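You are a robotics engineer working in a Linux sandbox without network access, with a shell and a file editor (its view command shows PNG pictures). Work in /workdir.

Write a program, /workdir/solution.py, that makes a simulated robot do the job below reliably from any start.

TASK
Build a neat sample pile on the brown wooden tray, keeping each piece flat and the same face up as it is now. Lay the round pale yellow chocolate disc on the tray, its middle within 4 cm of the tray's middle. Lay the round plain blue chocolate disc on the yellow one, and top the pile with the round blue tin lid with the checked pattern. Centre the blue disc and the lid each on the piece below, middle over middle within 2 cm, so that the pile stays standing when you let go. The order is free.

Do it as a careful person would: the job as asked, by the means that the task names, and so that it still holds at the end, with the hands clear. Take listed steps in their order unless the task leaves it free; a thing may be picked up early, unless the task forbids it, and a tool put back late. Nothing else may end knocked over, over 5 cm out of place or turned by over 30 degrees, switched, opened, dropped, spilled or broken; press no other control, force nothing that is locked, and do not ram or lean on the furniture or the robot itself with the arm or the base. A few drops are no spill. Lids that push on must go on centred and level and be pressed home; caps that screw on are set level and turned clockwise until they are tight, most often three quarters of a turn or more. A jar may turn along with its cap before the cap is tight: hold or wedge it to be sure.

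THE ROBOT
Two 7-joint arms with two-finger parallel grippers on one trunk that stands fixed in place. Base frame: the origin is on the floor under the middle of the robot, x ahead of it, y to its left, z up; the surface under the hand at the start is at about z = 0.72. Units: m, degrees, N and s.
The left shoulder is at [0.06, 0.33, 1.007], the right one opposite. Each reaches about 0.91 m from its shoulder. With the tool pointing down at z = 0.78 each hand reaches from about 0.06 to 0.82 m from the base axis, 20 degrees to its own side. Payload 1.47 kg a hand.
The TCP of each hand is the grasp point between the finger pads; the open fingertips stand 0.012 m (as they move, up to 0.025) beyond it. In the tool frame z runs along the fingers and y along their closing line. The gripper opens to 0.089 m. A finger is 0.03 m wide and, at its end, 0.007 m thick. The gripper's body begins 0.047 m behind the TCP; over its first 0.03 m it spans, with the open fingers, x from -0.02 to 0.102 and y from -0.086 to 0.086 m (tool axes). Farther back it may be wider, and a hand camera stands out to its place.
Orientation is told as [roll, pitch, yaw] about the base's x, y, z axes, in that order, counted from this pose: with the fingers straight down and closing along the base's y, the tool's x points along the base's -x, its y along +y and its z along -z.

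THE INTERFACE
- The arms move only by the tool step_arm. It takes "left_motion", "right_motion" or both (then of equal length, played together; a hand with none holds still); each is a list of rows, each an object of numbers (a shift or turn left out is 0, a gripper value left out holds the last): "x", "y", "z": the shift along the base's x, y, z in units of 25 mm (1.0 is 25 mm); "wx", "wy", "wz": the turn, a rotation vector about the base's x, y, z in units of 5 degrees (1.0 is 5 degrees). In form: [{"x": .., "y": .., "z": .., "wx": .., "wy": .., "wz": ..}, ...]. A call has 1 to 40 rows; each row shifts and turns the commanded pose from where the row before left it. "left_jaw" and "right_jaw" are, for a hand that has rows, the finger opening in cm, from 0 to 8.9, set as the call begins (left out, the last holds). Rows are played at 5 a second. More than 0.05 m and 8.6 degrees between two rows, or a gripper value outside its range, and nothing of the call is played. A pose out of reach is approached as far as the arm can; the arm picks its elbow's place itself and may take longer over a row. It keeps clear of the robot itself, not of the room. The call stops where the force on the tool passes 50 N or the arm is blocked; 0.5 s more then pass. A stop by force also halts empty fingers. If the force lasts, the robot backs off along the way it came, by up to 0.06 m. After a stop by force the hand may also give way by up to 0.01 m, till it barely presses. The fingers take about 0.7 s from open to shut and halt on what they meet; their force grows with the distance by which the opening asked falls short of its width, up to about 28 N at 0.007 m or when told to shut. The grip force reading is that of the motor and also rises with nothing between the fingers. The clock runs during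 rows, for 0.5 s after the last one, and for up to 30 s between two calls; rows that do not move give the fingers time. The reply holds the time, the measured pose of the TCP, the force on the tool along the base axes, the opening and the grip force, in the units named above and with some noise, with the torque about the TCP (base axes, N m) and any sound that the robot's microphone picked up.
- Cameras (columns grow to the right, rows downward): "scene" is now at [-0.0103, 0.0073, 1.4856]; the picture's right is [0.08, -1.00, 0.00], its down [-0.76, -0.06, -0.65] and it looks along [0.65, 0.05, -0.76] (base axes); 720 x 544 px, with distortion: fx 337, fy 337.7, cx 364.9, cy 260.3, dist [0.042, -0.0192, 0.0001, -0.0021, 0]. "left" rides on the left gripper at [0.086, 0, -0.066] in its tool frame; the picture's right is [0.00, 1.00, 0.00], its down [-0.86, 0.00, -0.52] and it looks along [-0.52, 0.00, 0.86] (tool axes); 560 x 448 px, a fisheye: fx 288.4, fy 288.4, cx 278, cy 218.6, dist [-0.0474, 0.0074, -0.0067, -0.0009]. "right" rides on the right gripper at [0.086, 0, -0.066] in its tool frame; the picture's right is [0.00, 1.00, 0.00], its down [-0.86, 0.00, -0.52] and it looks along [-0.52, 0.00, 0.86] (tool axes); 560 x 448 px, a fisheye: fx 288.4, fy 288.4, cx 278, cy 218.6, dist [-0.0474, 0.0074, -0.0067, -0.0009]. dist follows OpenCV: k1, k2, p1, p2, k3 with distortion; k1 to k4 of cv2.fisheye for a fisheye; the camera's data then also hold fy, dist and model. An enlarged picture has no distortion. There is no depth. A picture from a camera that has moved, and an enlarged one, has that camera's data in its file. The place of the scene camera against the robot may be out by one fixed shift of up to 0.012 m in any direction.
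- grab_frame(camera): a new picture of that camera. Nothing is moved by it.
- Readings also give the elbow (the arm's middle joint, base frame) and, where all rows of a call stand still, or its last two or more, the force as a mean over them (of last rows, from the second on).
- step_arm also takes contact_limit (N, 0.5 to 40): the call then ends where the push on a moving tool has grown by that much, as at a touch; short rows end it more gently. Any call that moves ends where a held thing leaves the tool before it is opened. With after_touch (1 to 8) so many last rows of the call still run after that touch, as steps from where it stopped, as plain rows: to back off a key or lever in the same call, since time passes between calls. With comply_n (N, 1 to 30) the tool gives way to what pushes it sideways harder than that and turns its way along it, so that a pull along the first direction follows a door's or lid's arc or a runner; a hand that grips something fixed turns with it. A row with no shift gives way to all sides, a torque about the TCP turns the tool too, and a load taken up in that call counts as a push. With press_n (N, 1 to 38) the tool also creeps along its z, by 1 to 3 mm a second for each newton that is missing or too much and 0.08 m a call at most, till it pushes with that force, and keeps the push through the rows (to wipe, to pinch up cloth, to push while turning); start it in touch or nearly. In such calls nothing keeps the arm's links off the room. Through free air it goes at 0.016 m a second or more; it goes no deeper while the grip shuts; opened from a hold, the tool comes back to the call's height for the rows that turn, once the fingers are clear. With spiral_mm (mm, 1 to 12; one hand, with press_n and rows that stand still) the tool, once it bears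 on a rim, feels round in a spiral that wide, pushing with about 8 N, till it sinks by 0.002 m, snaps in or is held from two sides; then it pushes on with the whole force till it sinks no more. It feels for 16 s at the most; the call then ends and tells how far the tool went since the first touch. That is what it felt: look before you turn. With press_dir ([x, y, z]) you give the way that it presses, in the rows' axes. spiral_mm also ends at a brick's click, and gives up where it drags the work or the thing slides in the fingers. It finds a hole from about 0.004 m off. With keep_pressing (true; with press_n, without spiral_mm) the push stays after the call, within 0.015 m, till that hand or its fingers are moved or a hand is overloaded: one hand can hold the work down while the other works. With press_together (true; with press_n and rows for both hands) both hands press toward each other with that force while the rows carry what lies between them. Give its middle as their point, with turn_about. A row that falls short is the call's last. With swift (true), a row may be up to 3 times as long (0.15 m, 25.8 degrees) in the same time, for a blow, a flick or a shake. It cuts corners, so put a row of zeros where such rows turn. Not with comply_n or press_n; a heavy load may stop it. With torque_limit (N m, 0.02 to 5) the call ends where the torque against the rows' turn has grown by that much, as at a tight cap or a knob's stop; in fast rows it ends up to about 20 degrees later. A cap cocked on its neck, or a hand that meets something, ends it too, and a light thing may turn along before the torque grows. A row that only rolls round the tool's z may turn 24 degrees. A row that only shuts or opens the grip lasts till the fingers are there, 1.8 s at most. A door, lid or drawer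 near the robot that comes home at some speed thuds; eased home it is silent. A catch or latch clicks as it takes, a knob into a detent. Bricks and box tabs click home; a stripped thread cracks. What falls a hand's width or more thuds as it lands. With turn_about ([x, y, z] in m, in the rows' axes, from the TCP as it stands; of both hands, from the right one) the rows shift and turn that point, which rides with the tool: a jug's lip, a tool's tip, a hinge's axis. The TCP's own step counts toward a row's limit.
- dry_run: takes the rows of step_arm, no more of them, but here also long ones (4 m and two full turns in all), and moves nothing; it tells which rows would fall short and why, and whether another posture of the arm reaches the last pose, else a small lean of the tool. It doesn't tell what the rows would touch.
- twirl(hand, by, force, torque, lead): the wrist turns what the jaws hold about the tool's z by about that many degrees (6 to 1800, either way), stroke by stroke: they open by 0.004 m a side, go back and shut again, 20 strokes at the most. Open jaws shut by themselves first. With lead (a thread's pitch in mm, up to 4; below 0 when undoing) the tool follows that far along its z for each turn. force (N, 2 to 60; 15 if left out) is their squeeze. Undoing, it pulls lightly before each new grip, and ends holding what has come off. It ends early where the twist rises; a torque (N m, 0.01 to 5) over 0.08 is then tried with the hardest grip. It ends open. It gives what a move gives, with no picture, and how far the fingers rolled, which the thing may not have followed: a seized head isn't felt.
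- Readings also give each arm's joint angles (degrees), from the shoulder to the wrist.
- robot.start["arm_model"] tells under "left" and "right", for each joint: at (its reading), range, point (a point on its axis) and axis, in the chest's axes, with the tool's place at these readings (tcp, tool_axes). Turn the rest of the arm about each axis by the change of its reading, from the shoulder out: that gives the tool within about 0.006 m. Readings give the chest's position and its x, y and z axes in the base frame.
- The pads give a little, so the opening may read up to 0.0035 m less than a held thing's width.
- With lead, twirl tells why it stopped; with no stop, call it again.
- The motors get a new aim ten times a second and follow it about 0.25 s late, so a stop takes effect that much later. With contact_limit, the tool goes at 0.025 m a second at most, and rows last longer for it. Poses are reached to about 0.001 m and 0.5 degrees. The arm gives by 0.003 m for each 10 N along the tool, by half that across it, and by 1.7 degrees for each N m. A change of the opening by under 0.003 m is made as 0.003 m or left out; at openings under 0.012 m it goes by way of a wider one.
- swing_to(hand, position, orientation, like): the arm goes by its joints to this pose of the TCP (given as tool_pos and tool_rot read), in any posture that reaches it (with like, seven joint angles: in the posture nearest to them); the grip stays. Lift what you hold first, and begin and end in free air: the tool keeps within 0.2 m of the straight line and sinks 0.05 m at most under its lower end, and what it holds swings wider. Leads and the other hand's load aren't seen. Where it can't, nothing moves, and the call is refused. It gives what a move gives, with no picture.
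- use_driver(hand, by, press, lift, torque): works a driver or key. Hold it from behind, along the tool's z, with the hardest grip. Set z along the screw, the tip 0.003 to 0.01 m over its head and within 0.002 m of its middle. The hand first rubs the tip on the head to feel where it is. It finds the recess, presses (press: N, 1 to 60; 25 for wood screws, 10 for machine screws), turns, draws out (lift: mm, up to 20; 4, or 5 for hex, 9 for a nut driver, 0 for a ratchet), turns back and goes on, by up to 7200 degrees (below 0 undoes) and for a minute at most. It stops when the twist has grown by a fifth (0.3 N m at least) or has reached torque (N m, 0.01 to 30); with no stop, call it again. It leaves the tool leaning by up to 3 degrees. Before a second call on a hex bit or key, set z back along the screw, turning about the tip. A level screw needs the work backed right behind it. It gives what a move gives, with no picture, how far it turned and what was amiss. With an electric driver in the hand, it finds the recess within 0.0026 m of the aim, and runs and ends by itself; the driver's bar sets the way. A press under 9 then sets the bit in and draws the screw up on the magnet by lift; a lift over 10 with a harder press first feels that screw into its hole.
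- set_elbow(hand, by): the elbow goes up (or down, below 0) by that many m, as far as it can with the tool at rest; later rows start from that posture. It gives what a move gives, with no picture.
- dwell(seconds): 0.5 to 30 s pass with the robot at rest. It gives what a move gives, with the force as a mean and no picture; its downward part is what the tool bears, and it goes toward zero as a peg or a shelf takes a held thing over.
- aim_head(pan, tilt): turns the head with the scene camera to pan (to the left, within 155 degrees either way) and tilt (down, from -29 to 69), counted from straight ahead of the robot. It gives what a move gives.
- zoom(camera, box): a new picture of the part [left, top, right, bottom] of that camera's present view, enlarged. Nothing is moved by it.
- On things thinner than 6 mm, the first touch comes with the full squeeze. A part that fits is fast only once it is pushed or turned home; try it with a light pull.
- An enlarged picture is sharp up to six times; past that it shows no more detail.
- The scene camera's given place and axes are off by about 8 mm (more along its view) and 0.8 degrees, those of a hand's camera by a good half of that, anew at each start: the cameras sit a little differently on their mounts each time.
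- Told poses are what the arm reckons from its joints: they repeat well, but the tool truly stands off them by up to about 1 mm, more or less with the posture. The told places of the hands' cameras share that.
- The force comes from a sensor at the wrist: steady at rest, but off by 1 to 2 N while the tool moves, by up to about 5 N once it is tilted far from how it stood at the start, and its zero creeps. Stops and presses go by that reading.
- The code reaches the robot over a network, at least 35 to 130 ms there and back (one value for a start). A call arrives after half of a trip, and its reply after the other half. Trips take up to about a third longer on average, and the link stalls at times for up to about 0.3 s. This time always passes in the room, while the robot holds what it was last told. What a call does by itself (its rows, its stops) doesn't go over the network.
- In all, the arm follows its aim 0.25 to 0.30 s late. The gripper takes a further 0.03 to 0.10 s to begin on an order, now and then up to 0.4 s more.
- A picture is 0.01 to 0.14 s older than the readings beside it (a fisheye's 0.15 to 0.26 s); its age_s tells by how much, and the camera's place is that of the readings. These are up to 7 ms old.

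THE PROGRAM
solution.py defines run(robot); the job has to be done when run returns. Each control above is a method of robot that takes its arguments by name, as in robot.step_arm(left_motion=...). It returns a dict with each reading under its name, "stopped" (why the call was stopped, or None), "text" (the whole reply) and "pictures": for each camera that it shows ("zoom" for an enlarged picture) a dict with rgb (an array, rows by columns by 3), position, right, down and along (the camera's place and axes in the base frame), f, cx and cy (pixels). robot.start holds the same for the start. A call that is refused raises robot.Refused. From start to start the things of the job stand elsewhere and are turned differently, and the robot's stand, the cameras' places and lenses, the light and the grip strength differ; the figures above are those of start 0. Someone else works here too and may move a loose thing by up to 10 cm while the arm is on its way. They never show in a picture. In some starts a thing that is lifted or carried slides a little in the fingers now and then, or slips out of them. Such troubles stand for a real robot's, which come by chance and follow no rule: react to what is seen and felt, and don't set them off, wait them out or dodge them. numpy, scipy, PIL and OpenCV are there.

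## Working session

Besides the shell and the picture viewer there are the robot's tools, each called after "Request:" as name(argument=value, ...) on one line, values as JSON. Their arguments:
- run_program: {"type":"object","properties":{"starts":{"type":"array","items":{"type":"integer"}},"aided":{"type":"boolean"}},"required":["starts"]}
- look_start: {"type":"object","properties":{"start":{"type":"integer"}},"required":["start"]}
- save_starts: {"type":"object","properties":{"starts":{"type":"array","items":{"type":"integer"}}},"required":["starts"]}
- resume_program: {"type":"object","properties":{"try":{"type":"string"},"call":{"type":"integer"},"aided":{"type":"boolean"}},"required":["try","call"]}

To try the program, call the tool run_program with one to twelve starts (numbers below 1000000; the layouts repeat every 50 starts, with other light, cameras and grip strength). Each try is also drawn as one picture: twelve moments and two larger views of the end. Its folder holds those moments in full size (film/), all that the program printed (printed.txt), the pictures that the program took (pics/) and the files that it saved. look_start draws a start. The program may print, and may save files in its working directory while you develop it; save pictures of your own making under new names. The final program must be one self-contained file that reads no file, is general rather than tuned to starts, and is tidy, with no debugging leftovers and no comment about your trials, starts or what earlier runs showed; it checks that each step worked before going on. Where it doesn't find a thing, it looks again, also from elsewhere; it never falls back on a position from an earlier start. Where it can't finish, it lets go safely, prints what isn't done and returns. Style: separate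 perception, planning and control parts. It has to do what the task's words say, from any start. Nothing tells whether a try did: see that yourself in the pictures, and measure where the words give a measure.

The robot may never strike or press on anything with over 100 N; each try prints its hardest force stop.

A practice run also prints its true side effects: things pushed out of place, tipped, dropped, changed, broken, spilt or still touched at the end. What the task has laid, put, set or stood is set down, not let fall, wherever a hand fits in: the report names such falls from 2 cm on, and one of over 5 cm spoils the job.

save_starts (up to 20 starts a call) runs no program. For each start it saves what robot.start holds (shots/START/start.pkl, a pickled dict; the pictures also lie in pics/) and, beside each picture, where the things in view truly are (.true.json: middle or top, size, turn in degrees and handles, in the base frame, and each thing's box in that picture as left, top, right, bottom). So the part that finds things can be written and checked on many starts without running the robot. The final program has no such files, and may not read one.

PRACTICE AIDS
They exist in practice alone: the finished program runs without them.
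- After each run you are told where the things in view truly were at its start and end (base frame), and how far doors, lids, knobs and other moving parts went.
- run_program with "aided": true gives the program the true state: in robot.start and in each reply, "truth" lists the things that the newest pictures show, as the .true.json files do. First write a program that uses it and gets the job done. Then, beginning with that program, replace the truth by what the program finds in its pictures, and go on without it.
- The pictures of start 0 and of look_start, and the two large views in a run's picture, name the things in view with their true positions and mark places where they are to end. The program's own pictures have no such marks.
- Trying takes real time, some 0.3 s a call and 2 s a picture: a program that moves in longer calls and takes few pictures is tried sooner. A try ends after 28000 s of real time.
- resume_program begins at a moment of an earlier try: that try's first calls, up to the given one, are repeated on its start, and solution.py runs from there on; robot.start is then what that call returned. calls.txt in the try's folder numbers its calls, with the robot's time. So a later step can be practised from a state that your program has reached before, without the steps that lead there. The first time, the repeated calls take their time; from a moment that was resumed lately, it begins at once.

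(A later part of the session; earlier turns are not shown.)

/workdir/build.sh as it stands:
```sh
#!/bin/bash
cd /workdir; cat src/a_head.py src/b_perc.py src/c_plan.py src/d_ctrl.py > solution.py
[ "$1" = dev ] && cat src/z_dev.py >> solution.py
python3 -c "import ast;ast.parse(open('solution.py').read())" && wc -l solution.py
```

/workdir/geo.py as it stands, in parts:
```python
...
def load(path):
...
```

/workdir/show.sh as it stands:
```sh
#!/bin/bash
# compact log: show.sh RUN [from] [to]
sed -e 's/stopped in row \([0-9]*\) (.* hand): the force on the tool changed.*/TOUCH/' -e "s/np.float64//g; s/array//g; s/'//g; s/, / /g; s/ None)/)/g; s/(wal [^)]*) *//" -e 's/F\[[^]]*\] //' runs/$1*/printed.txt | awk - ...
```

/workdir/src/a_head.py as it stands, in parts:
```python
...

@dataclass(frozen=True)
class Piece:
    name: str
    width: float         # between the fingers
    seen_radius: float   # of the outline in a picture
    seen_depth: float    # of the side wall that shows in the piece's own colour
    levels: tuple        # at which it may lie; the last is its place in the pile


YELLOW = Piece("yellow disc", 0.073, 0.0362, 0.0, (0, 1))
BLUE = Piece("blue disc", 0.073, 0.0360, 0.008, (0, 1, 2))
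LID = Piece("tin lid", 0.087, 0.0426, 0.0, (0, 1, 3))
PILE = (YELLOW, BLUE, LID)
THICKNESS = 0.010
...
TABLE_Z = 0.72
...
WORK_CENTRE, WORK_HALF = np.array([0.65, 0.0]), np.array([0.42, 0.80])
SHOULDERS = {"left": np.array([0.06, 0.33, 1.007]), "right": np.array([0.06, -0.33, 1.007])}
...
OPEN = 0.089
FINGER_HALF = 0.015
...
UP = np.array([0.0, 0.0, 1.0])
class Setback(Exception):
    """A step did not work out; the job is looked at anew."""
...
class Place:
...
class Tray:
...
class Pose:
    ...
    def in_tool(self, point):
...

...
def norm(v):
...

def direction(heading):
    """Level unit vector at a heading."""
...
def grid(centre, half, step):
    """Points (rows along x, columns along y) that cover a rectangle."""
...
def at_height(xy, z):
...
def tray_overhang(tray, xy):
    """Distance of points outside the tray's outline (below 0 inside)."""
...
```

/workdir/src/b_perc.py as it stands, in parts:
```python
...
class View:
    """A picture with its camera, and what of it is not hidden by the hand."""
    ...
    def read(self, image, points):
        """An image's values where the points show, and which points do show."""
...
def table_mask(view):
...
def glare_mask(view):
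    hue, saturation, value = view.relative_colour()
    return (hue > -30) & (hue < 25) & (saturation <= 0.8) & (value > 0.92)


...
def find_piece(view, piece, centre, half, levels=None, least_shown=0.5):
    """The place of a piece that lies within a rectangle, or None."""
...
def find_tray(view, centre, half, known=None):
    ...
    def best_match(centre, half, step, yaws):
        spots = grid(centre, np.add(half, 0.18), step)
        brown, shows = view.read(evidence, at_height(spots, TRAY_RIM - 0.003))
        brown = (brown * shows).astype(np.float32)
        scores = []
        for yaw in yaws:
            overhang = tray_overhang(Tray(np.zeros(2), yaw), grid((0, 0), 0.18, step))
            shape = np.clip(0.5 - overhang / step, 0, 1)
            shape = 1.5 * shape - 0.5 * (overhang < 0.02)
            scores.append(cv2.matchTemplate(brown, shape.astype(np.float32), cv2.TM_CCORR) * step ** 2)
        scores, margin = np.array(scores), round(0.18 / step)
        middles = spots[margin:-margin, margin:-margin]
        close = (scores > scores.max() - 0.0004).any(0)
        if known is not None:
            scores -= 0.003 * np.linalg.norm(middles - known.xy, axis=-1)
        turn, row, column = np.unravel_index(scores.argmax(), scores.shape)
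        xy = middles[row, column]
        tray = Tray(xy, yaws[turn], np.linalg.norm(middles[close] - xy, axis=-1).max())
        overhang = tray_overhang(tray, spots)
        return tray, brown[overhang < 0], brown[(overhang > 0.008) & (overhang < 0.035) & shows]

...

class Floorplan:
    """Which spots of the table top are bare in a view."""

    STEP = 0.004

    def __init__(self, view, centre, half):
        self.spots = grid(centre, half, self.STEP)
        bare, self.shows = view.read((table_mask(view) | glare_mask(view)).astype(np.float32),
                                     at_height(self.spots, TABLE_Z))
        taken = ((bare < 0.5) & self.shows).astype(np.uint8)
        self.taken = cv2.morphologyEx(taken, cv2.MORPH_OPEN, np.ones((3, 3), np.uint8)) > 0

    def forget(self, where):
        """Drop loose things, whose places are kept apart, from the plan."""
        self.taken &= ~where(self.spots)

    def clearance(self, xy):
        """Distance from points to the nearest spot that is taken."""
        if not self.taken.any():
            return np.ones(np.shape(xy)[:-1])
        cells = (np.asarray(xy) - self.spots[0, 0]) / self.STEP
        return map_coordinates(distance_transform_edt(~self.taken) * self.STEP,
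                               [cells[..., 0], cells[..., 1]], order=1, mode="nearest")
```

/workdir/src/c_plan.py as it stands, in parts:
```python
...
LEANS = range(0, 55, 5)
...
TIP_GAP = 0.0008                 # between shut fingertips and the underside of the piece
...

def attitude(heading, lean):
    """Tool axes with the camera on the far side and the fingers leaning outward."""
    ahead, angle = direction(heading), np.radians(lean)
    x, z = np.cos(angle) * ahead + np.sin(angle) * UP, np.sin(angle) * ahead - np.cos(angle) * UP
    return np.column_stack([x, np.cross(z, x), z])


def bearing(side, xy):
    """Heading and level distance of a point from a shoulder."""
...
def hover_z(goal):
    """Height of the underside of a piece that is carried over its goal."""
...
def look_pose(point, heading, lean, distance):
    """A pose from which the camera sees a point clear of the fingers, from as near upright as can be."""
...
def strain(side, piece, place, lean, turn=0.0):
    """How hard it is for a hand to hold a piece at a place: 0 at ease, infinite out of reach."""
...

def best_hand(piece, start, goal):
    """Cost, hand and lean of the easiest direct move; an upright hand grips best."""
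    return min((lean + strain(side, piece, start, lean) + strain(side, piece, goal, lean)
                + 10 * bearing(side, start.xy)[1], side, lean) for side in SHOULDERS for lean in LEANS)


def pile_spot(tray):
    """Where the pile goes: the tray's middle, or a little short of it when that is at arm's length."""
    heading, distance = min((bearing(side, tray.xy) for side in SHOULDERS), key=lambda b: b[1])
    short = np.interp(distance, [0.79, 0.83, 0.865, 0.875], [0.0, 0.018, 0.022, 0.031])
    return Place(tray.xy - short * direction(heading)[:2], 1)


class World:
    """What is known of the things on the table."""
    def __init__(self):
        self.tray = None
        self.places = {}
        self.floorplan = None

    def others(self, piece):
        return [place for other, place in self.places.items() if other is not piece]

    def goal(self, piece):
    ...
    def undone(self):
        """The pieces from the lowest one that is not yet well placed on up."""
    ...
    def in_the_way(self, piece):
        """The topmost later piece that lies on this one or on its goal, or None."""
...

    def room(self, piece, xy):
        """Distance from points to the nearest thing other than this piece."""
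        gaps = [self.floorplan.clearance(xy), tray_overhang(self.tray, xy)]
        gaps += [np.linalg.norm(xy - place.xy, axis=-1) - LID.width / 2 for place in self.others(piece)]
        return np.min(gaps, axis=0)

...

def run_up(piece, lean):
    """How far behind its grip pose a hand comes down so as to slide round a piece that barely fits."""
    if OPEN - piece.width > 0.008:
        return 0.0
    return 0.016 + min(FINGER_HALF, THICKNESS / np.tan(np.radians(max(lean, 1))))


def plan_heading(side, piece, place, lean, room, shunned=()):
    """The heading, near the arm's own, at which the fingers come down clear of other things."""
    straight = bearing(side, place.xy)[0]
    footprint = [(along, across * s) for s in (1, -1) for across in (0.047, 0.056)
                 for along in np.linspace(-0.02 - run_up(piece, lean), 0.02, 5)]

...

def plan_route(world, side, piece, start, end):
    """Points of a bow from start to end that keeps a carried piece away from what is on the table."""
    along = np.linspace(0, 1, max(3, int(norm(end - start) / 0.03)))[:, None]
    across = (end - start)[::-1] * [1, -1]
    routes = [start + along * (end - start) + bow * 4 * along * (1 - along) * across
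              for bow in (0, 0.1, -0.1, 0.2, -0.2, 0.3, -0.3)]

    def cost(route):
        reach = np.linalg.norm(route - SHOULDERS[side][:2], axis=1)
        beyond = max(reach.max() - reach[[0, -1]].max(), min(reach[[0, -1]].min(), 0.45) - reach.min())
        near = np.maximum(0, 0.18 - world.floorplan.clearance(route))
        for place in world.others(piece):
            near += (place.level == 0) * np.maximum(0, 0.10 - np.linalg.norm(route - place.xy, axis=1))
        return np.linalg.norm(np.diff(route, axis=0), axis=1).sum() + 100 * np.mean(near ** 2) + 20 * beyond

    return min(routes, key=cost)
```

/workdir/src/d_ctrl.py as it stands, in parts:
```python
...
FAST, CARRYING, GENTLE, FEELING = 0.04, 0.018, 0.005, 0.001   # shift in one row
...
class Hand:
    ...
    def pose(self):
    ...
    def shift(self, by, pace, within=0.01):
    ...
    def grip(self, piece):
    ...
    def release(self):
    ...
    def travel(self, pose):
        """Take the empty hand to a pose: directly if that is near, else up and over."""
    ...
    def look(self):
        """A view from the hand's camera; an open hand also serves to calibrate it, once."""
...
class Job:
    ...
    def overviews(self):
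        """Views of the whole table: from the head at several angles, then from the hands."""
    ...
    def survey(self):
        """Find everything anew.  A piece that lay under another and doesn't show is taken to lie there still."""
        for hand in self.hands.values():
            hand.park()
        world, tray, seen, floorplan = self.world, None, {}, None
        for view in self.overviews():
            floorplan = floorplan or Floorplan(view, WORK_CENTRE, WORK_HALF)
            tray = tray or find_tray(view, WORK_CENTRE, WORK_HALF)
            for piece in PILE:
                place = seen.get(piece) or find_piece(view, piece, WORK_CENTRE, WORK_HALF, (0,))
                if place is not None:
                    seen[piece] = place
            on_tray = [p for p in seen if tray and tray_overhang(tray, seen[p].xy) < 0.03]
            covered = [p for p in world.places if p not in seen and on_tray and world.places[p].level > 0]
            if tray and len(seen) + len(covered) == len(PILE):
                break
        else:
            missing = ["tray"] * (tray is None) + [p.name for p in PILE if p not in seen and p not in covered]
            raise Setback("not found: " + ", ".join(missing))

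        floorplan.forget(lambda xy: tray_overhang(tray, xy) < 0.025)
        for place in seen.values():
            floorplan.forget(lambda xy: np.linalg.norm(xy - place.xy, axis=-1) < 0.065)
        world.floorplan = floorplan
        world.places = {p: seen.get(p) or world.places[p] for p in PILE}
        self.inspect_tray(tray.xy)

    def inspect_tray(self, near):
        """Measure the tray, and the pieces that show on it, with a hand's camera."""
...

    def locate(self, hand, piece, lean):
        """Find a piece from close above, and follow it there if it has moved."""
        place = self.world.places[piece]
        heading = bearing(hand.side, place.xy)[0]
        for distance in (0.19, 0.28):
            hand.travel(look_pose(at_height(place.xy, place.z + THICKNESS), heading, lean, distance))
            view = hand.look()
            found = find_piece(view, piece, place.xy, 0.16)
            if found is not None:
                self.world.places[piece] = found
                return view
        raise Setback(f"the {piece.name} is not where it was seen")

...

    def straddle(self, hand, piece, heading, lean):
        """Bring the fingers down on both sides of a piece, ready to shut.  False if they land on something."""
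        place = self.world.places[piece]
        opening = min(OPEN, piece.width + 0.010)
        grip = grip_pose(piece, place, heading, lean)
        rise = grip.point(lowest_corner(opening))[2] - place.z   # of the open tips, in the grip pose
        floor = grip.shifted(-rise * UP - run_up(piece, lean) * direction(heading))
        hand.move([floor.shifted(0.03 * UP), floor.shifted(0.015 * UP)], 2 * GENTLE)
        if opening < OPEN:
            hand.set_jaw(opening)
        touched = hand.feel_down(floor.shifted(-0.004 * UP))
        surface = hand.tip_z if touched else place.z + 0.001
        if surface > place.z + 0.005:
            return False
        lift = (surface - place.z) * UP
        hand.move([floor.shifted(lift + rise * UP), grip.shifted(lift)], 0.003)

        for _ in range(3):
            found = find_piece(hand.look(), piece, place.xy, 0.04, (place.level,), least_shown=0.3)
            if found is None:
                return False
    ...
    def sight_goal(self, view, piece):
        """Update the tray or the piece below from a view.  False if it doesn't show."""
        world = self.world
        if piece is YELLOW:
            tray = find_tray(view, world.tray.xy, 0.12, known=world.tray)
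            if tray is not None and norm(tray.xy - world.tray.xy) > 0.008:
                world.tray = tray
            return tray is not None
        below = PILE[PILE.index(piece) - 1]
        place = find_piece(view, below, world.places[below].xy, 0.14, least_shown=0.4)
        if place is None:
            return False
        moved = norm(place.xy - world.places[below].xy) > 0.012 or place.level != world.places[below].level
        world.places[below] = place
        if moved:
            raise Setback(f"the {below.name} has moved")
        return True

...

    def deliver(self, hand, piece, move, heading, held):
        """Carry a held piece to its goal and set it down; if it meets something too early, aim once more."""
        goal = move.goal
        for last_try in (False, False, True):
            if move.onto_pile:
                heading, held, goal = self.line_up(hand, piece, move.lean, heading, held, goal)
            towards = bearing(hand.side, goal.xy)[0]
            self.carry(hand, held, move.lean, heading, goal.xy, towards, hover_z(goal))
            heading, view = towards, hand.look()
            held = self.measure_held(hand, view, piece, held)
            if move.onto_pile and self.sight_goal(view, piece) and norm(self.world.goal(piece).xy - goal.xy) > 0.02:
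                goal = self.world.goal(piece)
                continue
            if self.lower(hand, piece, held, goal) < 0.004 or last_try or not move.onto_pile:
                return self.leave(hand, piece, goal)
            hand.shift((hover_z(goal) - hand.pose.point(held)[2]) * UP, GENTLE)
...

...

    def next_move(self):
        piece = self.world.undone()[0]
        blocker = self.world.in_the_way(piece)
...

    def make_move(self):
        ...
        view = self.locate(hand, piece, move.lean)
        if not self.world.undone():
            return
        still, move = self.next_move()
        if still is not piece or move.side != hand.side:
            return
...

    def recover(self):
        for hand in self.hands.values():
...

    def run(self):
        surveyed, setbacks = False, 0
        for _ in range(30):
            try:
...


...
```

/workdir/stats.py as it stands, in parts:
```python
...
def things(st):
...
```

View /workdir/tmp/m.png

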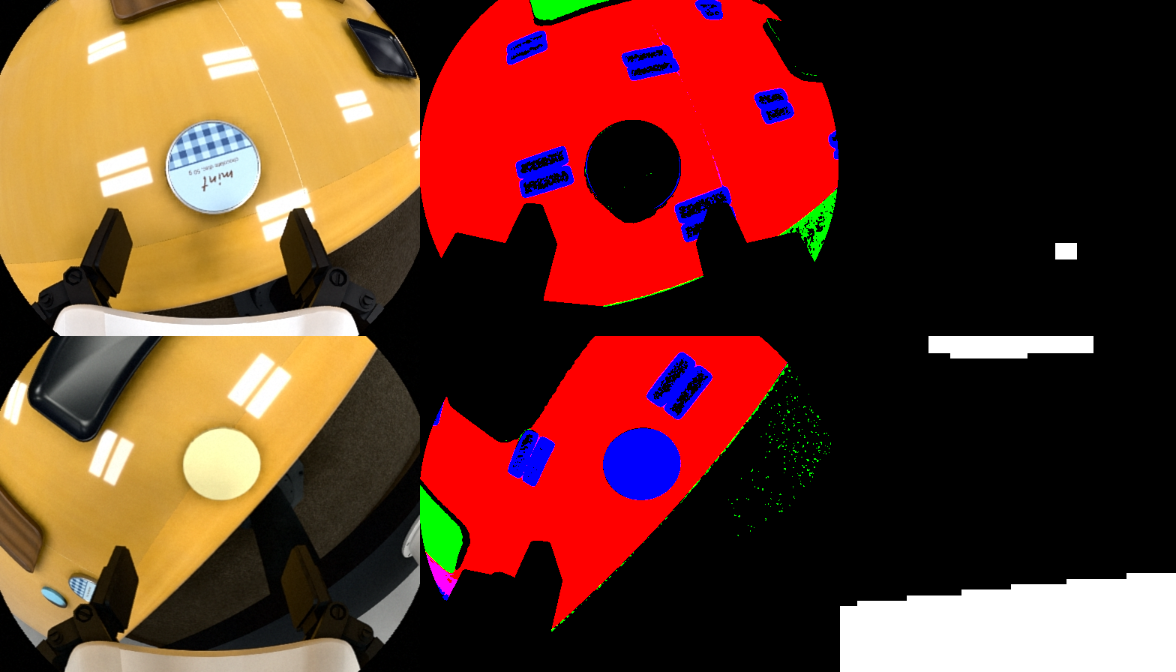

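```bash
cd /workdir && cp -r src tmp/src_v1 && python3 - <<'E'
def sub(f,a,b):
    s=open(f).read(); assert s.count(a)==1,(f,a,s.count(a))
    open(f,'w').write(s.replace(a,b))
def between(f,a,b,new):
    s=open(f).read(); i=s.index(a); j=s.index(b,i) if b else len(s)
    open(f,'w').write(s[:i]+new+s[j:])
A,B,C,D='src/a_head.py','src/b_perc.py','src/c_plan.py','src/d_ctrl.py'
sub(B,"    return (hue > -30) & (hue < 25) & (saturation <= 0.8) & (value > 0.92)",
      "    return ((hue > -30) & (hue < 25) | (saturation < 0.1)) & (saturation <= 0.8) & (value > 0.92)")
sub(B,"""            shape = 1.5 * shape - 0.5 * (overhang < 0.02)
""","""            if known is None:
                shape = 1.5 * shape - 0.5 * (overhang < 0.02)   # no brown just outside
""")
between(B,'class Floorplan:',None,'''class Floorplan:
    """Which spots of the table top are taken, as a view shows it."""

    STEP = 0.004

    def __init__(self, view, centre, half):
        self.spots = grid(centre, half, self.STEP)
        bare, shows = view.read((table_mask(view) | glare_mask(view)).astype(np.float32), at_height(self.spots, TABLE_Z))
        taken = ((bare < 0.5) & shows).astype(np.uint8)
        self.mark(cv2.morphologyEx(taken, cv2.MORPH_OPEN, np.ones((3, 3), np.uint8)) > 0)

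    def mark(self, taken):
        self.taken = taken
        self.distances = np.ones(taken.shape)
        if taken.any():
            self.distances = (distance_transform_edt(~taken) - distance_transform_edt(taken)) * self.STEP

    def within(self, xy, radius):
        return np.linalg.norm(self.spots - xy, axis=-1) < radius

    def clearance(self, xy):
        """Distance from points to the nearest spot that is taken (below 0 on such spots)."""
        cells = (np.asarray(xy) - self.spots[0, 0]) / self.STEP
        return map_coordinates(self.distances, [cells[..., 0], cells[..., 1]], order=1, mode="nearest")


def map_table(view, tray, places):
    """What stands on the table apart from the tray and the pieces."""
    plan = Floorplan(view, WORK_CENTRE, WORK_HALF)
    loose = [plan.within(place.xy, 0.065) for place in places] + [tray_overhang(tray, plan.spots) < 0.025]
    plan.mark(plan.taken & ~np.any(loose, axis=0))
    return plan


def map_surroundings(view, piece, place, tray, others):
    """What could be in the way of fingers that come down round a piece."""
    plan = Floorplan(view, place.xy, 0.12)
    overhang = tray_overhang(tray, plan.spots)
    taken = plan.taken & ~plan.within(place.xy, piece.width / 2 + 0.008)
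    if place.level > 0:
        taken &= overhang > 0.01
    if place.level < 2:
        taken |= (overhang < 0) & (overhang > -0.012)
    for other in others:
        if other.level >= place.level:
            taken |= plan.within(other.xy, YELLOW.width / 2)
    plan.mark(taken)
    return plan


''')
between(C,'@dataclass\nclass Move:','def attitude(','''@dataclass
class Move:
    """One hand takes a piece to a spot; the piece is then on the pile, or on its way there."""
    piece: Piece
    side: str
    lean: float
    heading: float   # of the hand as it takes the piece
    goal: Place
    onto_pile: bool


''')
between(C,'def best_hand(','def pile_spot(','''def run_up(piece, lean):
    """How far behind its grip pose a hand comes down so as to slide round a piece that barely fits."""
    if OPEN - piece.width > 0.008:
        return 0.0
    return 0.016 + min(FINGER_HALF, THICKNESS / np.tan(np.radians(max(lean, 1))))


def approach_opening(piece):
    return min(OPEN, piece.width + 0.010)


''')
sub(C,'''        self.floorplan = None

    def others''','''        self.floorplan = None
        self.surroundings = {}   # of the pieces that were seen from close by
        self.failed_grips = []   # where, and with which heading

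    def others''')
between(C,'    def room(self, piece, xy):','def plan_route(','''    def hindrance(self, piece, heading, lean):
        """What speaks against a grip: things under the fingers, and a like grip that has failed."""
        xy, ahead, aside = self.places[piece].xy, direction(heading)[:2], direction(heading + 90)[:2]
        cost = 60 * sum(norm(xy - where) < 0.012 and abs(heading - tried) < 15 for where, tried in self.failed_grips)
        if piece in self.surroundings:
            half = approach_opening(piece) / 2 + 0.007
            footprint = [xy + along * ahead + across * aside for across in (half, -half)
                         for along in np.linspace(-0.02 - run_up(piece, lean), 0.018, 6)]
            cost += 6000 * np.clip(0.012 - self.surroundings[piece].clearance(footprint).min(), 0, 0.024)
        return cost

    def bare_spots(self, piece):
        """Places on the table with room for a piece and the fingers, and what each lacks of ample room."""
        spots = grid((0.56, 0.0), (0.18, 0.42), 0.03).reshape(-1, 2)
        gaps = [self.floorplan.clearance(spots), tray_overhang(self.tray, spots)]
        gaps += [np.linalg.norm(spots - place.xy, axis=-1) - LID.width / 2 for place in self.others(piece)]
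        return [(Place(xy), max(0.0, 0.13 - gap)) for xy, gap in zip(spots, np.min(gaps, axis=0)) if gap > 0.075]


def plan_grips(piece, place, hindrance=None):
    """Cost, hand, lean and heading of each way to take a piece; an upright, straight hand grips best."""
    grips = []
    for side in SHOULDERS:
        straight, distance = bearing(side, place.xy)
        for lean in LEANS:
            cost, turn = min((0.5 * abs(turn) + strain(side, piece, place, lean, turn)
                              + (hindrance(piece, straight + turn, lean) if hindrance else 0), turn)
                             for turn in (range(-80, 81, 10) if hindrance else (0,)))
            if np.isfinite(cost):
                grips.append((cost + lean + 10 * distance, side, lean, straight + turn))
    return grips


def best_move(piece, grips, goal, onto_pile):
    """Cost and move for the easiest of these grips that can also deliver the piece."""
    options = [(cost + strain(side, piece, goal, lean), Move(piece, side, lean, heading, goal, onto_pile))
               for cost, side, lean, heading in grips]
    return min(options, key=lambda option: option[0], default=(np.inf, None))


def plan_to_pile(world, piece):
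    """The next move that brings a piece to the pile, directly or by way of the table."""
    start, goal = world.places[piece], world.goal(piece)
    grips = plan_grips(piece, start, world.hindrance)
    cost, best = best_move(piece, grips, goal, True)
    least = min((grip[0] for grip in grips), default=np.inf) + min((g[2] for g in plan_grips(piece, goal)), default=np.inf)
    for spot, lack in world.bare_spots(piece):
        detour = 20 + 300 * lack + 10 * norm(spot.xy - start.xy)
        if detour + least < cost:
            first, move = best_move(piece, grips, spot, False)
            total = detour + first + best_move(piece, plan_grips(piece, spot), goal, True)[0]
            if total < cost:
                cost, best = total, move
    if not np.isfinite(cost):
        raise Setback(f"no hand can bring the {piece.name} to the pile")
    return best


def plan_aside(world, piece):
    """A move that takes a piece to a bare spot of the table."""
    start, cost, best = world.places[piece], np.inf, None
    grips = plan_grips(piece, start, world.hindrance)
    for spot, lack in world.bare_spots(piece):
        effort, move = best_move(piece, grips, spot, False)
        effort += 300 * lack + 30 * norm(spot.xy - start.xy)
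        if effort < cost:
            cost, best = effort, move
    if best is None:
        raise Setback(f"there is no room to lay the {piece.name} aside")
    return best


def plan_move(world):
    """The next move of the job, or None when the pile is complete."""
    for piece in world.undone()[:1]:
        blocker = world.in_the_way(piece)
        return plan_aside(world, blocker) if blocker else plan_to_pile(world, piece)
    return None


''')
# ---- control
sub(D,'''        world, tray, seen, floorplan = self.world, None, {}, None
        for view in self.overviews():
            floorplan = floorplan or Floorplan(view, WORK_CENTRE, WORK_HALF)
''','''        world, tray, seen, first_view = self.world, None, {}, None
        for view in self.overviews():
            first_view = first_view or view
''')
between(D,'        floorplan.forget(lambda xy: tray_overhang(tray, xy) < 0.025)','        world.places = {p: seen','''        world.floorplan, world.surroundings = map_table(first_view, tray, seen.values()), {}
''')
between(D,'    def locate(self, hand, piece, lean):','    def straddle(self','''    def look_at(self, hand, piece, heading, lean, distance):
        """Measure a piece and its surroundings from above.  False if it doesn't show."""
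        world, place = self.world, self.world.places[piece]
        hand.travel(look_pose(at_height(place.xy, place.z + THICKNESS), heading, lean, distance))
        view = hand.look()
        place = find_piece(view, piece, place.xy, 0.16)
        if place is not None:
            world.places[piece] = place
            world.surroundings[piece] = map_surroundings(view, piece, place, world.tray, world.others(piece))
        return place is not None

    def locate(self, hand, piece, lean):
        """Find a piece from close by, or else from higher up."""
        heading = bearing(hand.side, self.world.places[piece].xy)[0]
        if not any(self.look_at(hand, piece, heading, lean, distance) for distance in (0.19, 0.28)):
            raise Setback(f"the {piece.name} is not where it was seen")

    # ---- Taking a piece -----------------------------------------------------

    def take(self, hand, move):
        """Grip a piece and lift it.  Gives where its underside's middle is in the tool, or None."""
        piece, planned = move.piece, self.world.places[move.piece].xy
        if not self.look_at(hand, piece, move.heading, move.lean, 0.155):
            return None
        if norm(self.world.places[piece].xy - planned) > 0.012:
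            return None
        gripped = self.straddle(hand, piece, move.heading, move.lean) and hand.grip(piece)
        place = self.world.places[piece]
        if not gripped:
            self.world.failed_grips.append((place.xy, move.heading))
            hand.release()
            hand.shift(0.03 * UP, CARRYING)
            return None
        self.world.surroundings.pop(piece)
        held = hand.pose.in_tool(at_height(place.xy, hand.tip_z - TIP_GAP)) * [1, 0, 1]
        hand.shift((hover_z(place) - place.z) * UP, GENTLE)
        return held

''')
sub(D,"        opening = min(OPEN, piece.width + 0.010)\n","        opening = approach_opening(piece)\n")
sub(D,"if surface > place.z + 0.005:","if surface > place.z + 0.004:")
sub(D,"if tray is not None and norm(tray.xy - world.tray.xy) > 0.008:","if tray is not None and norm(tray.xy - world.tray.xy) > 0.008 + tray.doubt / 2:")
sub(D,'''    def deliver(self, hand, piece, move, heading, held):''','''    def deliver(self, hand, move, held):''')
sub(D,'''        goal = move.goal
        for last_try''','''        piece, heading, goal = move.piece, move.heading, move.goal
        for last_try''')
between(D,'    def next_move(self):','    def recover(self):','''    def make_move(self, move):
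        """Look closely at the piece; if the plan then still holds for this hand, move it and see where it is."""
        hand, piece = self.hand(move.side), move.piece
        self.locate(hand, piece, move.lean)
        move = plan_move(self.world)
        if move is None or move.piece is not piece or move.side != hand.side:
            return
        held = self.take(hand, move)
        if held is not None:
            self.deliver(hand, move, held)
            self.locate(hand, piece, move.lean)
            if move.onto_pile:
                self.inspect_tray(self.world.tray.xy)

''')
sub(D,'''                if not self.world.undone():
                    break
                self.make_move()
''','''                move = plan_move(self.world)
                if move is None:
                    break
                self.make_move(move)
''')
sub(D,"for _ in range(30):","for _ in range(40):")
E
cat > src/z_dev.py <<'E'


# ---- development wrapper ----
import pickle, time, traceback, builtins
_run = run
_T=[]
def _log(*a): _T.append(' '.join(map(str,a)))
def print(*a): _log(*a); builtins.print(_spy.n,*a)
class _Spy:
    def __init__(s, r): s.r=r; s.start=r.start; s.Refused=r.Refused; s.n=0; s.last=r.start; s.tr=None; s.log=[]
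    def __getattr__(s, name):
        f=getattr(s.r,name)
        def g(**k):
            s.n+=1; L=f(**k)
            if 't' in L: s.last=L
            if name in('step_arm','swing_to'):
                h=k.get('hand') or ('left' if 'left_motion' in k else 'right')
                st=' '.join(x.name for x in traceback.extract_stack()[-5:-1] if x.name not in('play','move','shift','run','_run','<genexpr>'))
                _log(f"{s.n} t{L['t']} {h[0]} [{st}] {L[h+'_tool_pos']} {L[h+'_tool_rot']} F{L[h+'_contact_force']} op {L[h+'_opening']} {L[h+'_finger_force']} j{[int(v) for v in L[h+'_joint angles']]}", (L['stopped'] or '')[:110], *[l[:160] for l in L['text'].split('\n') if not l.startswith(('t:','left_','right_','chest','head','stopped')) and 'joints allow' not in l and l.strip()])
            if name=='grab_frame':
                s.tr=L.get('truth')
                tr=[(t['name'][:3],t.get('centre',t.get('top')),t.get('tilt')) for t in s.tr or [] if t['name'][:3] in('cho','tin') or t['name'][:3]=='wal' and 'top' in t]
                _log(s.n,'PIC',k['camera'],*tr)
                s.log.append((s.n,k['camera'],{a:b for a,b in s.last.items() if a not in('pictures','text','arm_model','truth')},s.tr))
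            return L
        return g
def _wrap(name,fmt):
    f=globals()[name]
    def g(*a,**k):
        r=f(*a,**k); t=fmt(a,r)
        if t is not None: _log('   ',name,t)
        return r
    globals()[name]=g
np.set_printoptions(suppress=True,precision=4,linewidth=200)
_wrap('find_rim',lambda a,r:None if r is None else f'{a[1].name} {r}')
_wrap('find_tray',lambda a,r:r and f'{r.xy} {r.yaw} d{r.doubt:.3f}' or 'None')
_wrap('find_mount_error',lambda a,r:str(r))
_wrap('plan_move',lambda a,m:m and f'{m.piece.name} {m.side} lean {m.lean} turn {m.heading-bearing(m.side,a[0].places[m.piece].xy)[0]:.0f} -> {m.goal.xy} L{m.goal.level}')
def run(robot):
    global _spy
    _spy=_Spy(robot)
    try: _run(_spy)
    finally: pickle.dump(_spy.log,open('log.pkl','wb')); open('trace.txt','w').write('\n'.join(_T)+'\n')
E
sed -i 's#runs/$1\*/printed.txt#runs/$1/trace.txt#' show.sh
cat > t_plan.py <<'E'
import pickle,time,numpy as np
exec(''.join(open(f'src/{n}.py').read() for n in('a_head','b_perc','c_plan')))
from stats import things
for st in range(30):
    T=things(st); w=World(); w.tray=Tray(np.array(T['tray']),T['tray_yaw']+90); w.places={YELLOW:Place(np.array(T['yellow'])),BLUE:Place(np.array(T['blue'])),LID:Place(np.array(T['lid']))}
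    d=pickle.load(open(f'shots/{st}/start.pkl','rb')); w.floorplan=f=map_table(View(d['pictures']['scene']),w.tray,w.places.values()); xy=f.spots
    f.mark(f.taken&~((np.abs(xy[...,1]-T['lid'][1]-0.1)<0.3)&(xy[...,0]>T['lid'][0]-0.07)))
    out=[];t0=time.time()
    while w.undone() and len(out)<8:
        try: m=plan_move(w)
        except Setback as e: out.append(str(e)); break
        p=m.piece
        out.append(f"{p.name[0]}:{m.side[0]}{m.lean}{'' if m.onto_pile else str(m.goal.xy.round(2))}"); w.places[p]=m.goal
    print(st,*out,'%.1fs'%(time.time()-t0),end=' | ')
E
./build.sh dev && python3 t_plan.py
```

```text
1255 solution.py
0 y:r30 b:r30 t:r0[ 0.41 -0.12] t:r30 0.7s | 1 y:r15 b:l40 t:r15 0.3s | 2 y:l25 b:l25 t:l25 0.1s | 3 y:l20 b:l20 t:l20 0.1s | 4 y:l20 b:l20 t:l20 0.1s | 5 y:l30 b:l0[0.5  0.36] b:l30 t:l30 0.3s | 6 y:l40 b:l40 t:l40 0.1s | 7 y:l15 b:l15 t:l15 0.1s | 8 y:l20 b:l20 t:l20 0.1s | 9 y:r5 b:l15 t:r5 0.1s | 10 y:r5 b:r5 t:r5 0.1s | 11 y:r15 b:l20 t:r15 0.1s | 12 y:l0 b:l0 t:l0 0.1s | 13 y:l20 b:l20 t:l20 0.1s | 14 y:r15 b:r15 t:r15 0.1s | 15 y:l0 b:l0 t:l0 0.1s | 16 y:l35 b:l35 t:l35 0.1s | 17 y:r40 b:l10[0.68 0.12] b:r40 t:r40 0.5s | 18 y:l25 b:l25 t:l25 0.1s | 19 y:r0 b:r0 t:r0 0.1s | 20 y:l15 b:l15 t:l20 0.1s | 21 y:l30 b:l30 t:l30 0.1s | 22 y:r5 b:r20 t:r5 0.1s | 23 y:r30 b:l0[0.62 0.18] b:r30 t:r30 0.4s | 24 y:l10 b:l10 t:l10 0.1s | 25 y:l35 b:l35 t:l35 0.1s | 26 y:l0 b:l0 t:l0 0.1s | 27 y:r0 b:l0 t:l0 0.1s | 28 y:l25 b:l25 t:r25 0.1s | 29 y:l10 b:l10 t:l10 0.1s | 
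```

Request:
run_program(starts=[1,2,3,5,7,9], aided=true)

```text
start 1: the program ran to its end; ended at 210 s after 93 calls; force stops 0; side effects: none; picture: runs/006_start1/film.png
truly, at the start (base frame, m): chocolate disc middle [0.411, -0.392, 0.725], turned 82.0 degrees; walnut tray top [0.785, -0.094, 0.729], turned 108.0 degrees; chocolate disc middle [0.746, 0.178, 0.725], turned 37.0 degrees; tin lid middle [0.543, -0.047, 0.725], turned 83.0 degrees; coin dish middle [0.605, -0.411, 0.728], turned 78.0 degrees; walnut tray middle [0.785, -0.094, 0.728], turned 108.0 degrees
truly, at the end (base frame, m): chocolate disc middle [0.784, -0.095, 0.734], turned 119.0 degrees; walnut tray top [0.785, -0.094, 0.729], turned 108.0 degrees; chocolate disc middle [0.784, -0.094, 0.745], turned 19.0 degrees; tin lid middle [0.785, -0.093, 0.748], turned 71.0 degrees; pot lid middle [0.591, -0.707, 0.938], turned 55.0 degrees; steel water pot middle [0.606, -0.685, 0.822], turned 55.0 degrees; flask cap middle [0.692, -0.574, 0.919], turned 83.0 degrees; white serving dish middle [0.382, -0.959, 0.731], turned 87.0 degrees
truly, parts that move: milk chocolate stock box lid turns from 0 (shut) to 150 (open) degrees: -0 at the start, -0 to -0 on the way, -0 at the end; matcha chocolate stock box lid turns from 0 (shut) to 150 (open) degrees: -0 at the start, -0 to -0 on the way, -0 at the end; nut chocolate stock box lid turns from 0 (shut) to 150 (open) degrees: -0 at the start, -0 to -0 on the way, -0 at the end; fruit chocolate stock box lid turns from 0 (shut) to 150 (open) degrees: -0 at the start, -0 to -0 on the way, -0 at the end
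93 the pile stands on the tray

start 2: the program ran to its end; ended at 245 s after 117 calls; force stops 0; side effects: none; picture: runs/006_start2/film.png
truly, at the start (base frame, m): chocolate disc middle [0.381, -0.073, 0.725], turned -117.0 degrees; walnut tray top [0.797, 0.044, 0.729], turned -96.0 degrees; chocolate disc middle [0.781, 0.357, 0.725], turned -90.0 degrees; tin lid middle [0.465, 0.151, 0.725], turned 87.0 degrees; coin dish middle [0.551, -0.209, 0.728], turned 82.0 degrees; flask cap middle [0.647, -0.366, 0.919], turned 87.0 degrees; wooden pen holder middle [0.721, -0.191, 0.77], turned 61.0 degrees; tea flask middle [0.647, -0.366, 0.822], turned 87.0 degrees; walnut tray middle [0.797, 0.044, 0.728], turned -96.0 degrees
truly, at the end (base frame, m): chocolate disc middle [0.795, 0.043, 0.734], turned -86.0 degrees; walnut tray top [0.797, 0.044, 0.729], turned -96.0 degrees; tin lid middle [0.796, 0.044, 0.748], turned 90.0 degrees; pot lid middle [0.554, -0.505, 0.938], turned 59.0 degrees; white serving dish middle [0.392, -0.905, 0.731], turned 91.0 degrees; steel water pot middle [0.568, -0.482, 0.822], turned 59.0 degrees
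truly, parts that move: milk chocolate stock box lid turns from 0 (shut) to 150 (open) degrees: -0 at the start, -0 to -0 on the way, -0 at the end; matcha chocolate stock box lid turns from 0 (shut) to 150 (open) degrees: -0 at the start, -0 to -0 on the way, -0 at the end; nut chocolate stock box lid turns from 0 (shut) to 150 (open) degrees: -0 at the start, -0 to -0 on the way, -0 at the end
55 setback: the blue disc slipped out of the left hand
117 the pile stands on the tray

start 3: the program ran to its end; ended at 181 s after 89 calls; force stops 0; side effects: none; picture: runs/006_start3/film.png
truly, at the start (base frame, m): chocolate disc middle [0.561, -0.028, 0.725], turned -9.0 degrees; walnut tray top [0.808, 0.128, 0.729], turned 85.0 degrees; chocolate disc middle [0.572, 0.166, 0.725], turned 20.0 degrees; tin lid middle [0.465, 0.093, 0.725], turned 94.0 degrees; coin dish middle [0.592, -0.255, 0.728], turned 89.0 degrees; wooden pen holder middle [0.759, -0.217, 0.77], turned 68.0 degrees; flask cap middle [0.706, -0.399, 0.919], turned 94.0 degrees; tea flask middle [0.706, -0.399, 0.822], turned 94.0 degrees; walnut tray middle [0.808, 0.128, 0.728], turned 85.0 degrees
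truly, at the end (base frame, m): chocolate disc middle [0.806, 0.131, 0.734], turned 12.0 degrees; walnut tray top [0.808, 0.128, 0.729], turned 85.0 degrees; tin lid middle [0.808, 0.131, 0.748], turned 109.0 degrees; pot lid middle [0.63, -0.548, 0.938], turned 66.0 degrees; steel water pot middle [0.641, -0.524, 0.822], turned 66.0 degrees; white serving dish middle [0.514, -0.93, 0.731], turned 98.0 degrees
truly, parts that move: milk chocolate stock box lid turns from 0 (shut) to 150 (open) degrees: -0 at the start, -0 to -0 on the way, -0 at the end; matcha chocolate stock box lid turns from 0 (shut) to 150 (open) degrees: -0 at the start, -0 to -0 on the way, -0 at the end; nut chocolate stock box lid turns from 0 (shut) to 150 (open) degrees: -0 at the start, -0 to -0 on the way, -0 at the end
89 the pile stands on the tray

start 5: the program ran to its end; ended at 275 s after 132 calls; force stops 0; side effects: none; picture: runs/006_start5/film.png
truly, at the start (base frame, m): chocolate disc middle [0.562, -0.019, 0.725], turned -16.0 degrees; walnut tray top [0.868, 0.151, 0.729], turned -27.0 degrees; chocolate disc middle [0.397, 0.364, 0.725], turned 134.0 degrees; tin lid middle [0.498, 0.145, 0.725], turned 94.0 degrees; coin dish middle [0.626, -0.202, 0.728], turned 89.0 degrees; flask cap middle [0.741, -0.346, 0.919], turned 94.0 degrees; wooden pen holder middle [0.793, -0.164, 0.77], turned 68.0 degrees; tea flask middle [0.741, -0.346, 0.822], turned 94.0 degrees
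truly, at the end (base frame, m): chocolate disc middle [0.85, 0.154, 0.734], turned 6.0 degrees; walnut tray top [0.868, 0.151, 0.729], turned -27.0 degrees; tin lid middle [0.85, 0.154, 0.748], turned 107.0 degrees; pot lid middle [0.666, -0.495, 0.938], turned 66.0 degrees
truly, parts that move: milk chocolate stock box lid turns from 0 (shut) to 150 (open) degrees: -0 at the start, -0 to -0 on the way, -0 at the end; matcha chocolate stock box lid turns from 0 (shut) to 150 (open) degrees: -0 at the start, -0 to -0 on the way, -0 at the end; nut chocolate stock box lid turns from 0 (shut) to 150 (open) degrees: -0 at the start, -0 to -0 on the way, -0 at the end
97 setback: the tin lid slipped out of the left hand
132 the pile stands on the tray

start 7: the program ran to its end; ended at 218 s after 106 calls; force stops 0; side effects: none; picture: runs/006_start7/film.png
truly, at the start (base frame, m): chocolate disc middle [0.412, -0.211, 0.725], turned 164.0 degrees; walnut tray top [0.777, 0.067, 0.729], turned -89.0 degrees; chocolate disc middle [0.633, 0.462, 0.725], turned 69.0 degrees; tin lid middle [0.471, 0.127, 0.725], turned 94.0 degrees; coin dish middle [0.6, -0.22, 0.728], turned 89.0 degrees; wooden pen holder middle [0.766, -0.182, 0.77], turned 68.0 degrees; flask cap middle [0.714, -0.364, 0.919], turned 94.0 degrees; walnut tray middle [0.777, 0.067, 0.728], turned -89.0 degrees; tea flask middle [0.714, -0.364, 0.822], turned 94.0 degrees
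truly, at the end (base frame, m): chocolate disc middle [0.775, 0.068, 0.734], turned 151.0 degrees; walnut tray top [0.777, 0.067, 0.729], turned -89.0 degrees; tin lid middle [0.778, 0.067, 0.748], turned 100.0 degrees; pot lid middle [0.639, -0.513, 0.938], turned 66.0 degrees; white serving dish middle [0.523, -0.883, 0.731], turned 98.0 degrees; steel water pot middle [0.65, -0.489, 0.822], turned 66.0 degrees
truly, parts that move: milk chocolate stock box lid turns from 0 (shut) to 150 (open) degrees: -0 at the start, -0 to -0 on the way, -0 at the end; matcha chocolate stock box lid turns from 0 (shut) to 150 (open) degrees: -0 at the start, -0 to -0 on the way, -0 at the end; nut chocolate stock box lid turns from 0 (shut) to 150 (open) degrees: -0 at the start, -0 to -0 on the way, -0 at the end
106 the pile stands on the tray

start 9: the program ran to its end; ended at 283 s after 126 calls; force stops 0; side effects: none; picture: runs/006_start9/film.png
truly, at the start (base frame, m): chocolate disc middle [0.493, -0.15, 0.725], turned 47.0 degrees; walnut tray top [0.719, -0.024, 0.729], turned 156.0 degrees; chocolate disc middle [0.611, 0.321, 0.725], turned 9.0 degrees; tin lid middle [0.393, 0.022, 0.725], turned 92.0 degrees; wooden pen holder middle [0.678, -0.296, 0.77], turned 66.0 degrees; flask cap middle [0.621, -0.476, 0.919], turned 92.0 degrees; coin dish middle [0.51, -0.329, 0.728], turned 87.0 degrees; tea flask middle [0.621, -0.476, 0.822], turned 92.0 degrees; walnut tray middle [0.719, -0.024, 0.728], turned 156.0 degrees; pot lid middle [0.541, -0.623, 0.938], turned 64.0 degrees; steel water pot middle [0.552, -0.599, 0.822], turned 64.0 degrees
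truly, at the end (base frame, m): chocolate disc middle [0.719, -0.025, 0.734], turned 50.0 degrees; walnut tray top [0.719, -0.024, 0.729], turned 156.0 degrees; chocolate disc middle [0.721, -0.025, 0.745], turned -7.0 degrees; tin lid middle [0.72, -0.025, 0.748], turned -8.0 degrees; pot lid middle [0.541, -0.623, 0.938], turned 64.0 degrees; steel water pot middle [0.552, -0.599, 0.822], turned 64.0 degrees; flask cap middle [0.621, -0.476, 0.919], turned 92.0 degrees; white serving dish middle [0.498, -0.9, 0.731], turned 96.0 degrees; tea flask middle [0.621, -0.476, 0.822], turned 92.0 degrees
truly, parts that move: milk chocolate stock box lid turns from 0 (shut) to 150 (open) degrees: -0 at the start, -0 to -0 on the way, -0 at the end; matcha chocolate stock box lid turns from 0 (shut) to 150 (open) degrees: -0 at the start, -0 to -0 on the way, -0 at the end; nut chocolate stock box lid turns from 0 (shut) to 150 (open) degrees: -0 at the start, -0 to -0 on the way, -0 at the end
61 setback: the blue disc slipped out of the left hand
126 the pile stands on the tray
```

```bash
cd /workdir && cat > ev.py <<'E'
import sys,glob,re,numpy as np
errs={}
for d in sorted(sum([glob.glob(f'/workdir/runs/{a}') for a in sys.argv[1:]],[])):
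    try: L=open(d+'/trace.txt').read().split('\n')
    except: continue
    print('==',d.split('/')[-1]); n=0; tr=[]; prev=None; step=''; lastplan=None; held=False; out=[]
    for l in L:
        m=re.match(r'(\d+) ',l)
        if m: n=int(m[1])
        if m and ' t' in l[:8]:
            step=re.search(r'\[(.*?)\]',l)[1]; op=float(re.search(r'op ([\d.]+)',l)[1]); f=float(re.search(r'op [\d.]+ ([\d.]+)',l)[1]); held=f>10
            if 'out of reach' in l: out.append(f'{n} OUTREACH[{step}]')
            if 'stopped' in l and 'feel_down' not in step: out.append(f'{n} STOP[{step}] '+l.split('hand):')[-1][:30])
            if 'swing_to_ring' in step and n>4: out.append(f'{n} unwind')
        if ' PIC ' in l:
            cam=l.split()[2]
            tr=[(a,np.array(eval(b)),c) for a,b,c in re.findall(r"\('(\w+)', (\[.*?\]), (\w+)\)",l)]
            for a,b,c in tr:
                if c not in('None','0','1','2'): out.append(f'{n} tilt {a}{b}={c}')
            if cam=='scene' and n>8: out.append(f'{n} scene '+' '.join(f'{a}{b}' for a,b,c in tr))
        if l.startswith('setback'): out.append(f'{n} '+l)
        if 'plan_move' in l:
            p=l.split('plan_move ')[1]; k=p.split('->')[0]+p[-2:]
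            if k!=lastplan: out.append(f'{n} '+re.sub(r' disc|tin |eft|ight','',k)); lastplan=k
        if 'find_mount_error None' in l: out.append(f'{n} NOMOUNT')
        if 'find_rim' in l and cam!='scene':
            name=l.split()[1]; v=np.array(l[l.index('[')+1:l.index(']')].split(),float)
            c=[b+[0,0,0.005] for a,b,_ in tr if a==('tin' if name=='tin' else 'cho')]
            if c:
                e=min((v-b for b in c),key=lambda e:np.linalg.norm(e*[1,1,.5]))
                errs.setdefault((name,'held' if held and step and np.linalg.norm(e)<.02 and v[2]>0.757 else 'lying'),[]).append(e*1000)
                if np.linalg.norm(e[:2])>0.003 or abs(e[2])>0.0045: out.append(f'{n} ERR {name} {np.round(e*1000,1)} [{step}]')
        if 'find_tray' in l and cam!='scene' and 'None' not in l:
            v=np.array(l[l.index('[')+1:l.index(']')].split(),float); c=[b for a,b,_ in tr if a=='wal']
            if c and np.linalg.norm(v-c[0][:2])>0.006: out.append(f'{n} TRAYERR {np.round((v-c[0][:2])*1000)} {l.split()[-1]}')
        if 'find_tray None' in l: out.append(f'{n} notray')
    print('  ',' | '.join(out))
for k,v in sorted(errs.items()): v=np.array(v); print(k,len(v),'median',np.median(v,0).round(1),'p90',np.percentile(abs(v),90,axis=0).round(1))
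E
python3 ev.py '006*'
```

```text
== 006_start1
   9 yellow r lean 15 turn 0 L1 | 12 yellow r lean 15 turn -10 L1 | 19 ERR yellow [ 2.9 -0.9  0.3] [take straddle] | 25 ERR yellow [ 3.3 -0.4  0.7] [line_up carry] | 37 blue l lean 40 turn 0 L2 | 39 unwind | 67 lid r lean 15 turn 0 L3
== 006_start2
   9 yellow l lean 25 turn 0 L1 | 12 yellow l lean 25 turn 20 L1 | 14 yellow l lean 25 turn 0 L1 | 41 blue l lean 25 turn 0 L2 | 54 STOP[line_up carry]  the held thing left the tool; | 55 setback: the blue disc slipped out of the left hand | 60 scene cho[0.795 0.043 0.734] wal[0.797 0.044 0.729] cho[0.776 0.327 0.725] tin[0.465 0.151 0.725] | 62 scene cho[0.795 0.043 0.734] wal[0.797 0.044 0.729] cho[0.776 0.327 0.725] tin[0.465 0.151 0.725] | 91 lid l lean 25 turn 0 L3
== 006_start3
   9 yellow l lean 20 turn 0 L1 | 37 blue l lean 20 turn 0 L2 | 63 lid l lean 20 turn 0 L3
== 006_start5
   9 yellow l lean 30 turn 0 L1 | 37 blue l lean 0 turn 0 L0 | 59 blue l lean 30 turn 0 L2 | 84 lid l lean 30 turn 0 L3 | 96 STOP[line_up carry]  the held thing left the tool; | 97 setback: the tin lid slipped out of the left hand | 101 unwind | 103 scene cho[0.85  0.154 0.734] wal[0.868 0.151 0.729] cho[0.85  0.155 0.745] tin[0.512 0.153 0.725]
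== 006_start7
   9 yellow l lean 15 turn 0 L1 | 12 yellow l lean 15 turn 50 L1 | 23 tilt cho[0.698 0.096 0.75 ]=3 | 23 ERR yellow [ 5.  -1.2  6.2] [line_up carry] | 25 ERR yellow [4.5 0.3 4.7] [deliver carry] | 31 ERR yellow [3.5 0.8 2.3] [line_up carry] | 33 ERR yellow [ 3.6 -0.3  2.9] [deliver carry] | 43 blue l lean 15 turn 0 L2 | 55 blue l lean 15 turn -20 L2 | 57 blue l lean 15 turn 0 L2 | 80 lid l lean 15 turn 0 L3
== 006_start9
   9 yellow r lean 5 turn 0 L1 | 23 ERR yellow [4.  2.2 2.2] [line_up carry] | 35 blue l lean 15 turn 0 L2 | 48 blue l lean 15 turn -20 L2 | 60 STOP[line_up carry]  the held thing left the tool; | 61 setback: the blue disc slipped out of the left hand | 66 scene cho[ 0.719 -0.025  0.734] wal[ 0.719 -0.024  0.729] cho[0.632 0.101 0.725] tin[0.393 0.022 0.725] | 69 blue r lean 5 turn 0 L2 | 71 blue l lean 15 turn 0 L2 | 100 lid r lean 5 turn 0 L3 | 103 lid r lean 5 turn 80 L3
('blue', 'held') 13 median [-0.1  0.  -1.3] p90 [2.3 1.3 2.7]
('blue', 'lying') 53 median [-0.2  0.  -0.4] p90 [1.1 1.3 2.3]
('tin', 'held') 12 median [-0.2 -0.5 -0.6] p90 [1.1 1.5 2. ]
('tin', 'lying') 33 median [-0.2 -0.4 -0.1] p90 [0.8 1.1 1.4]
('yellow', 'held') 14 median [ 2.  -0.4  0.7] p90 [4.3 1.4 4.2]
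('yellow', 'lying') 44 median [0.2 0.  0.2] p90 [1.  1.3 1.2]
```

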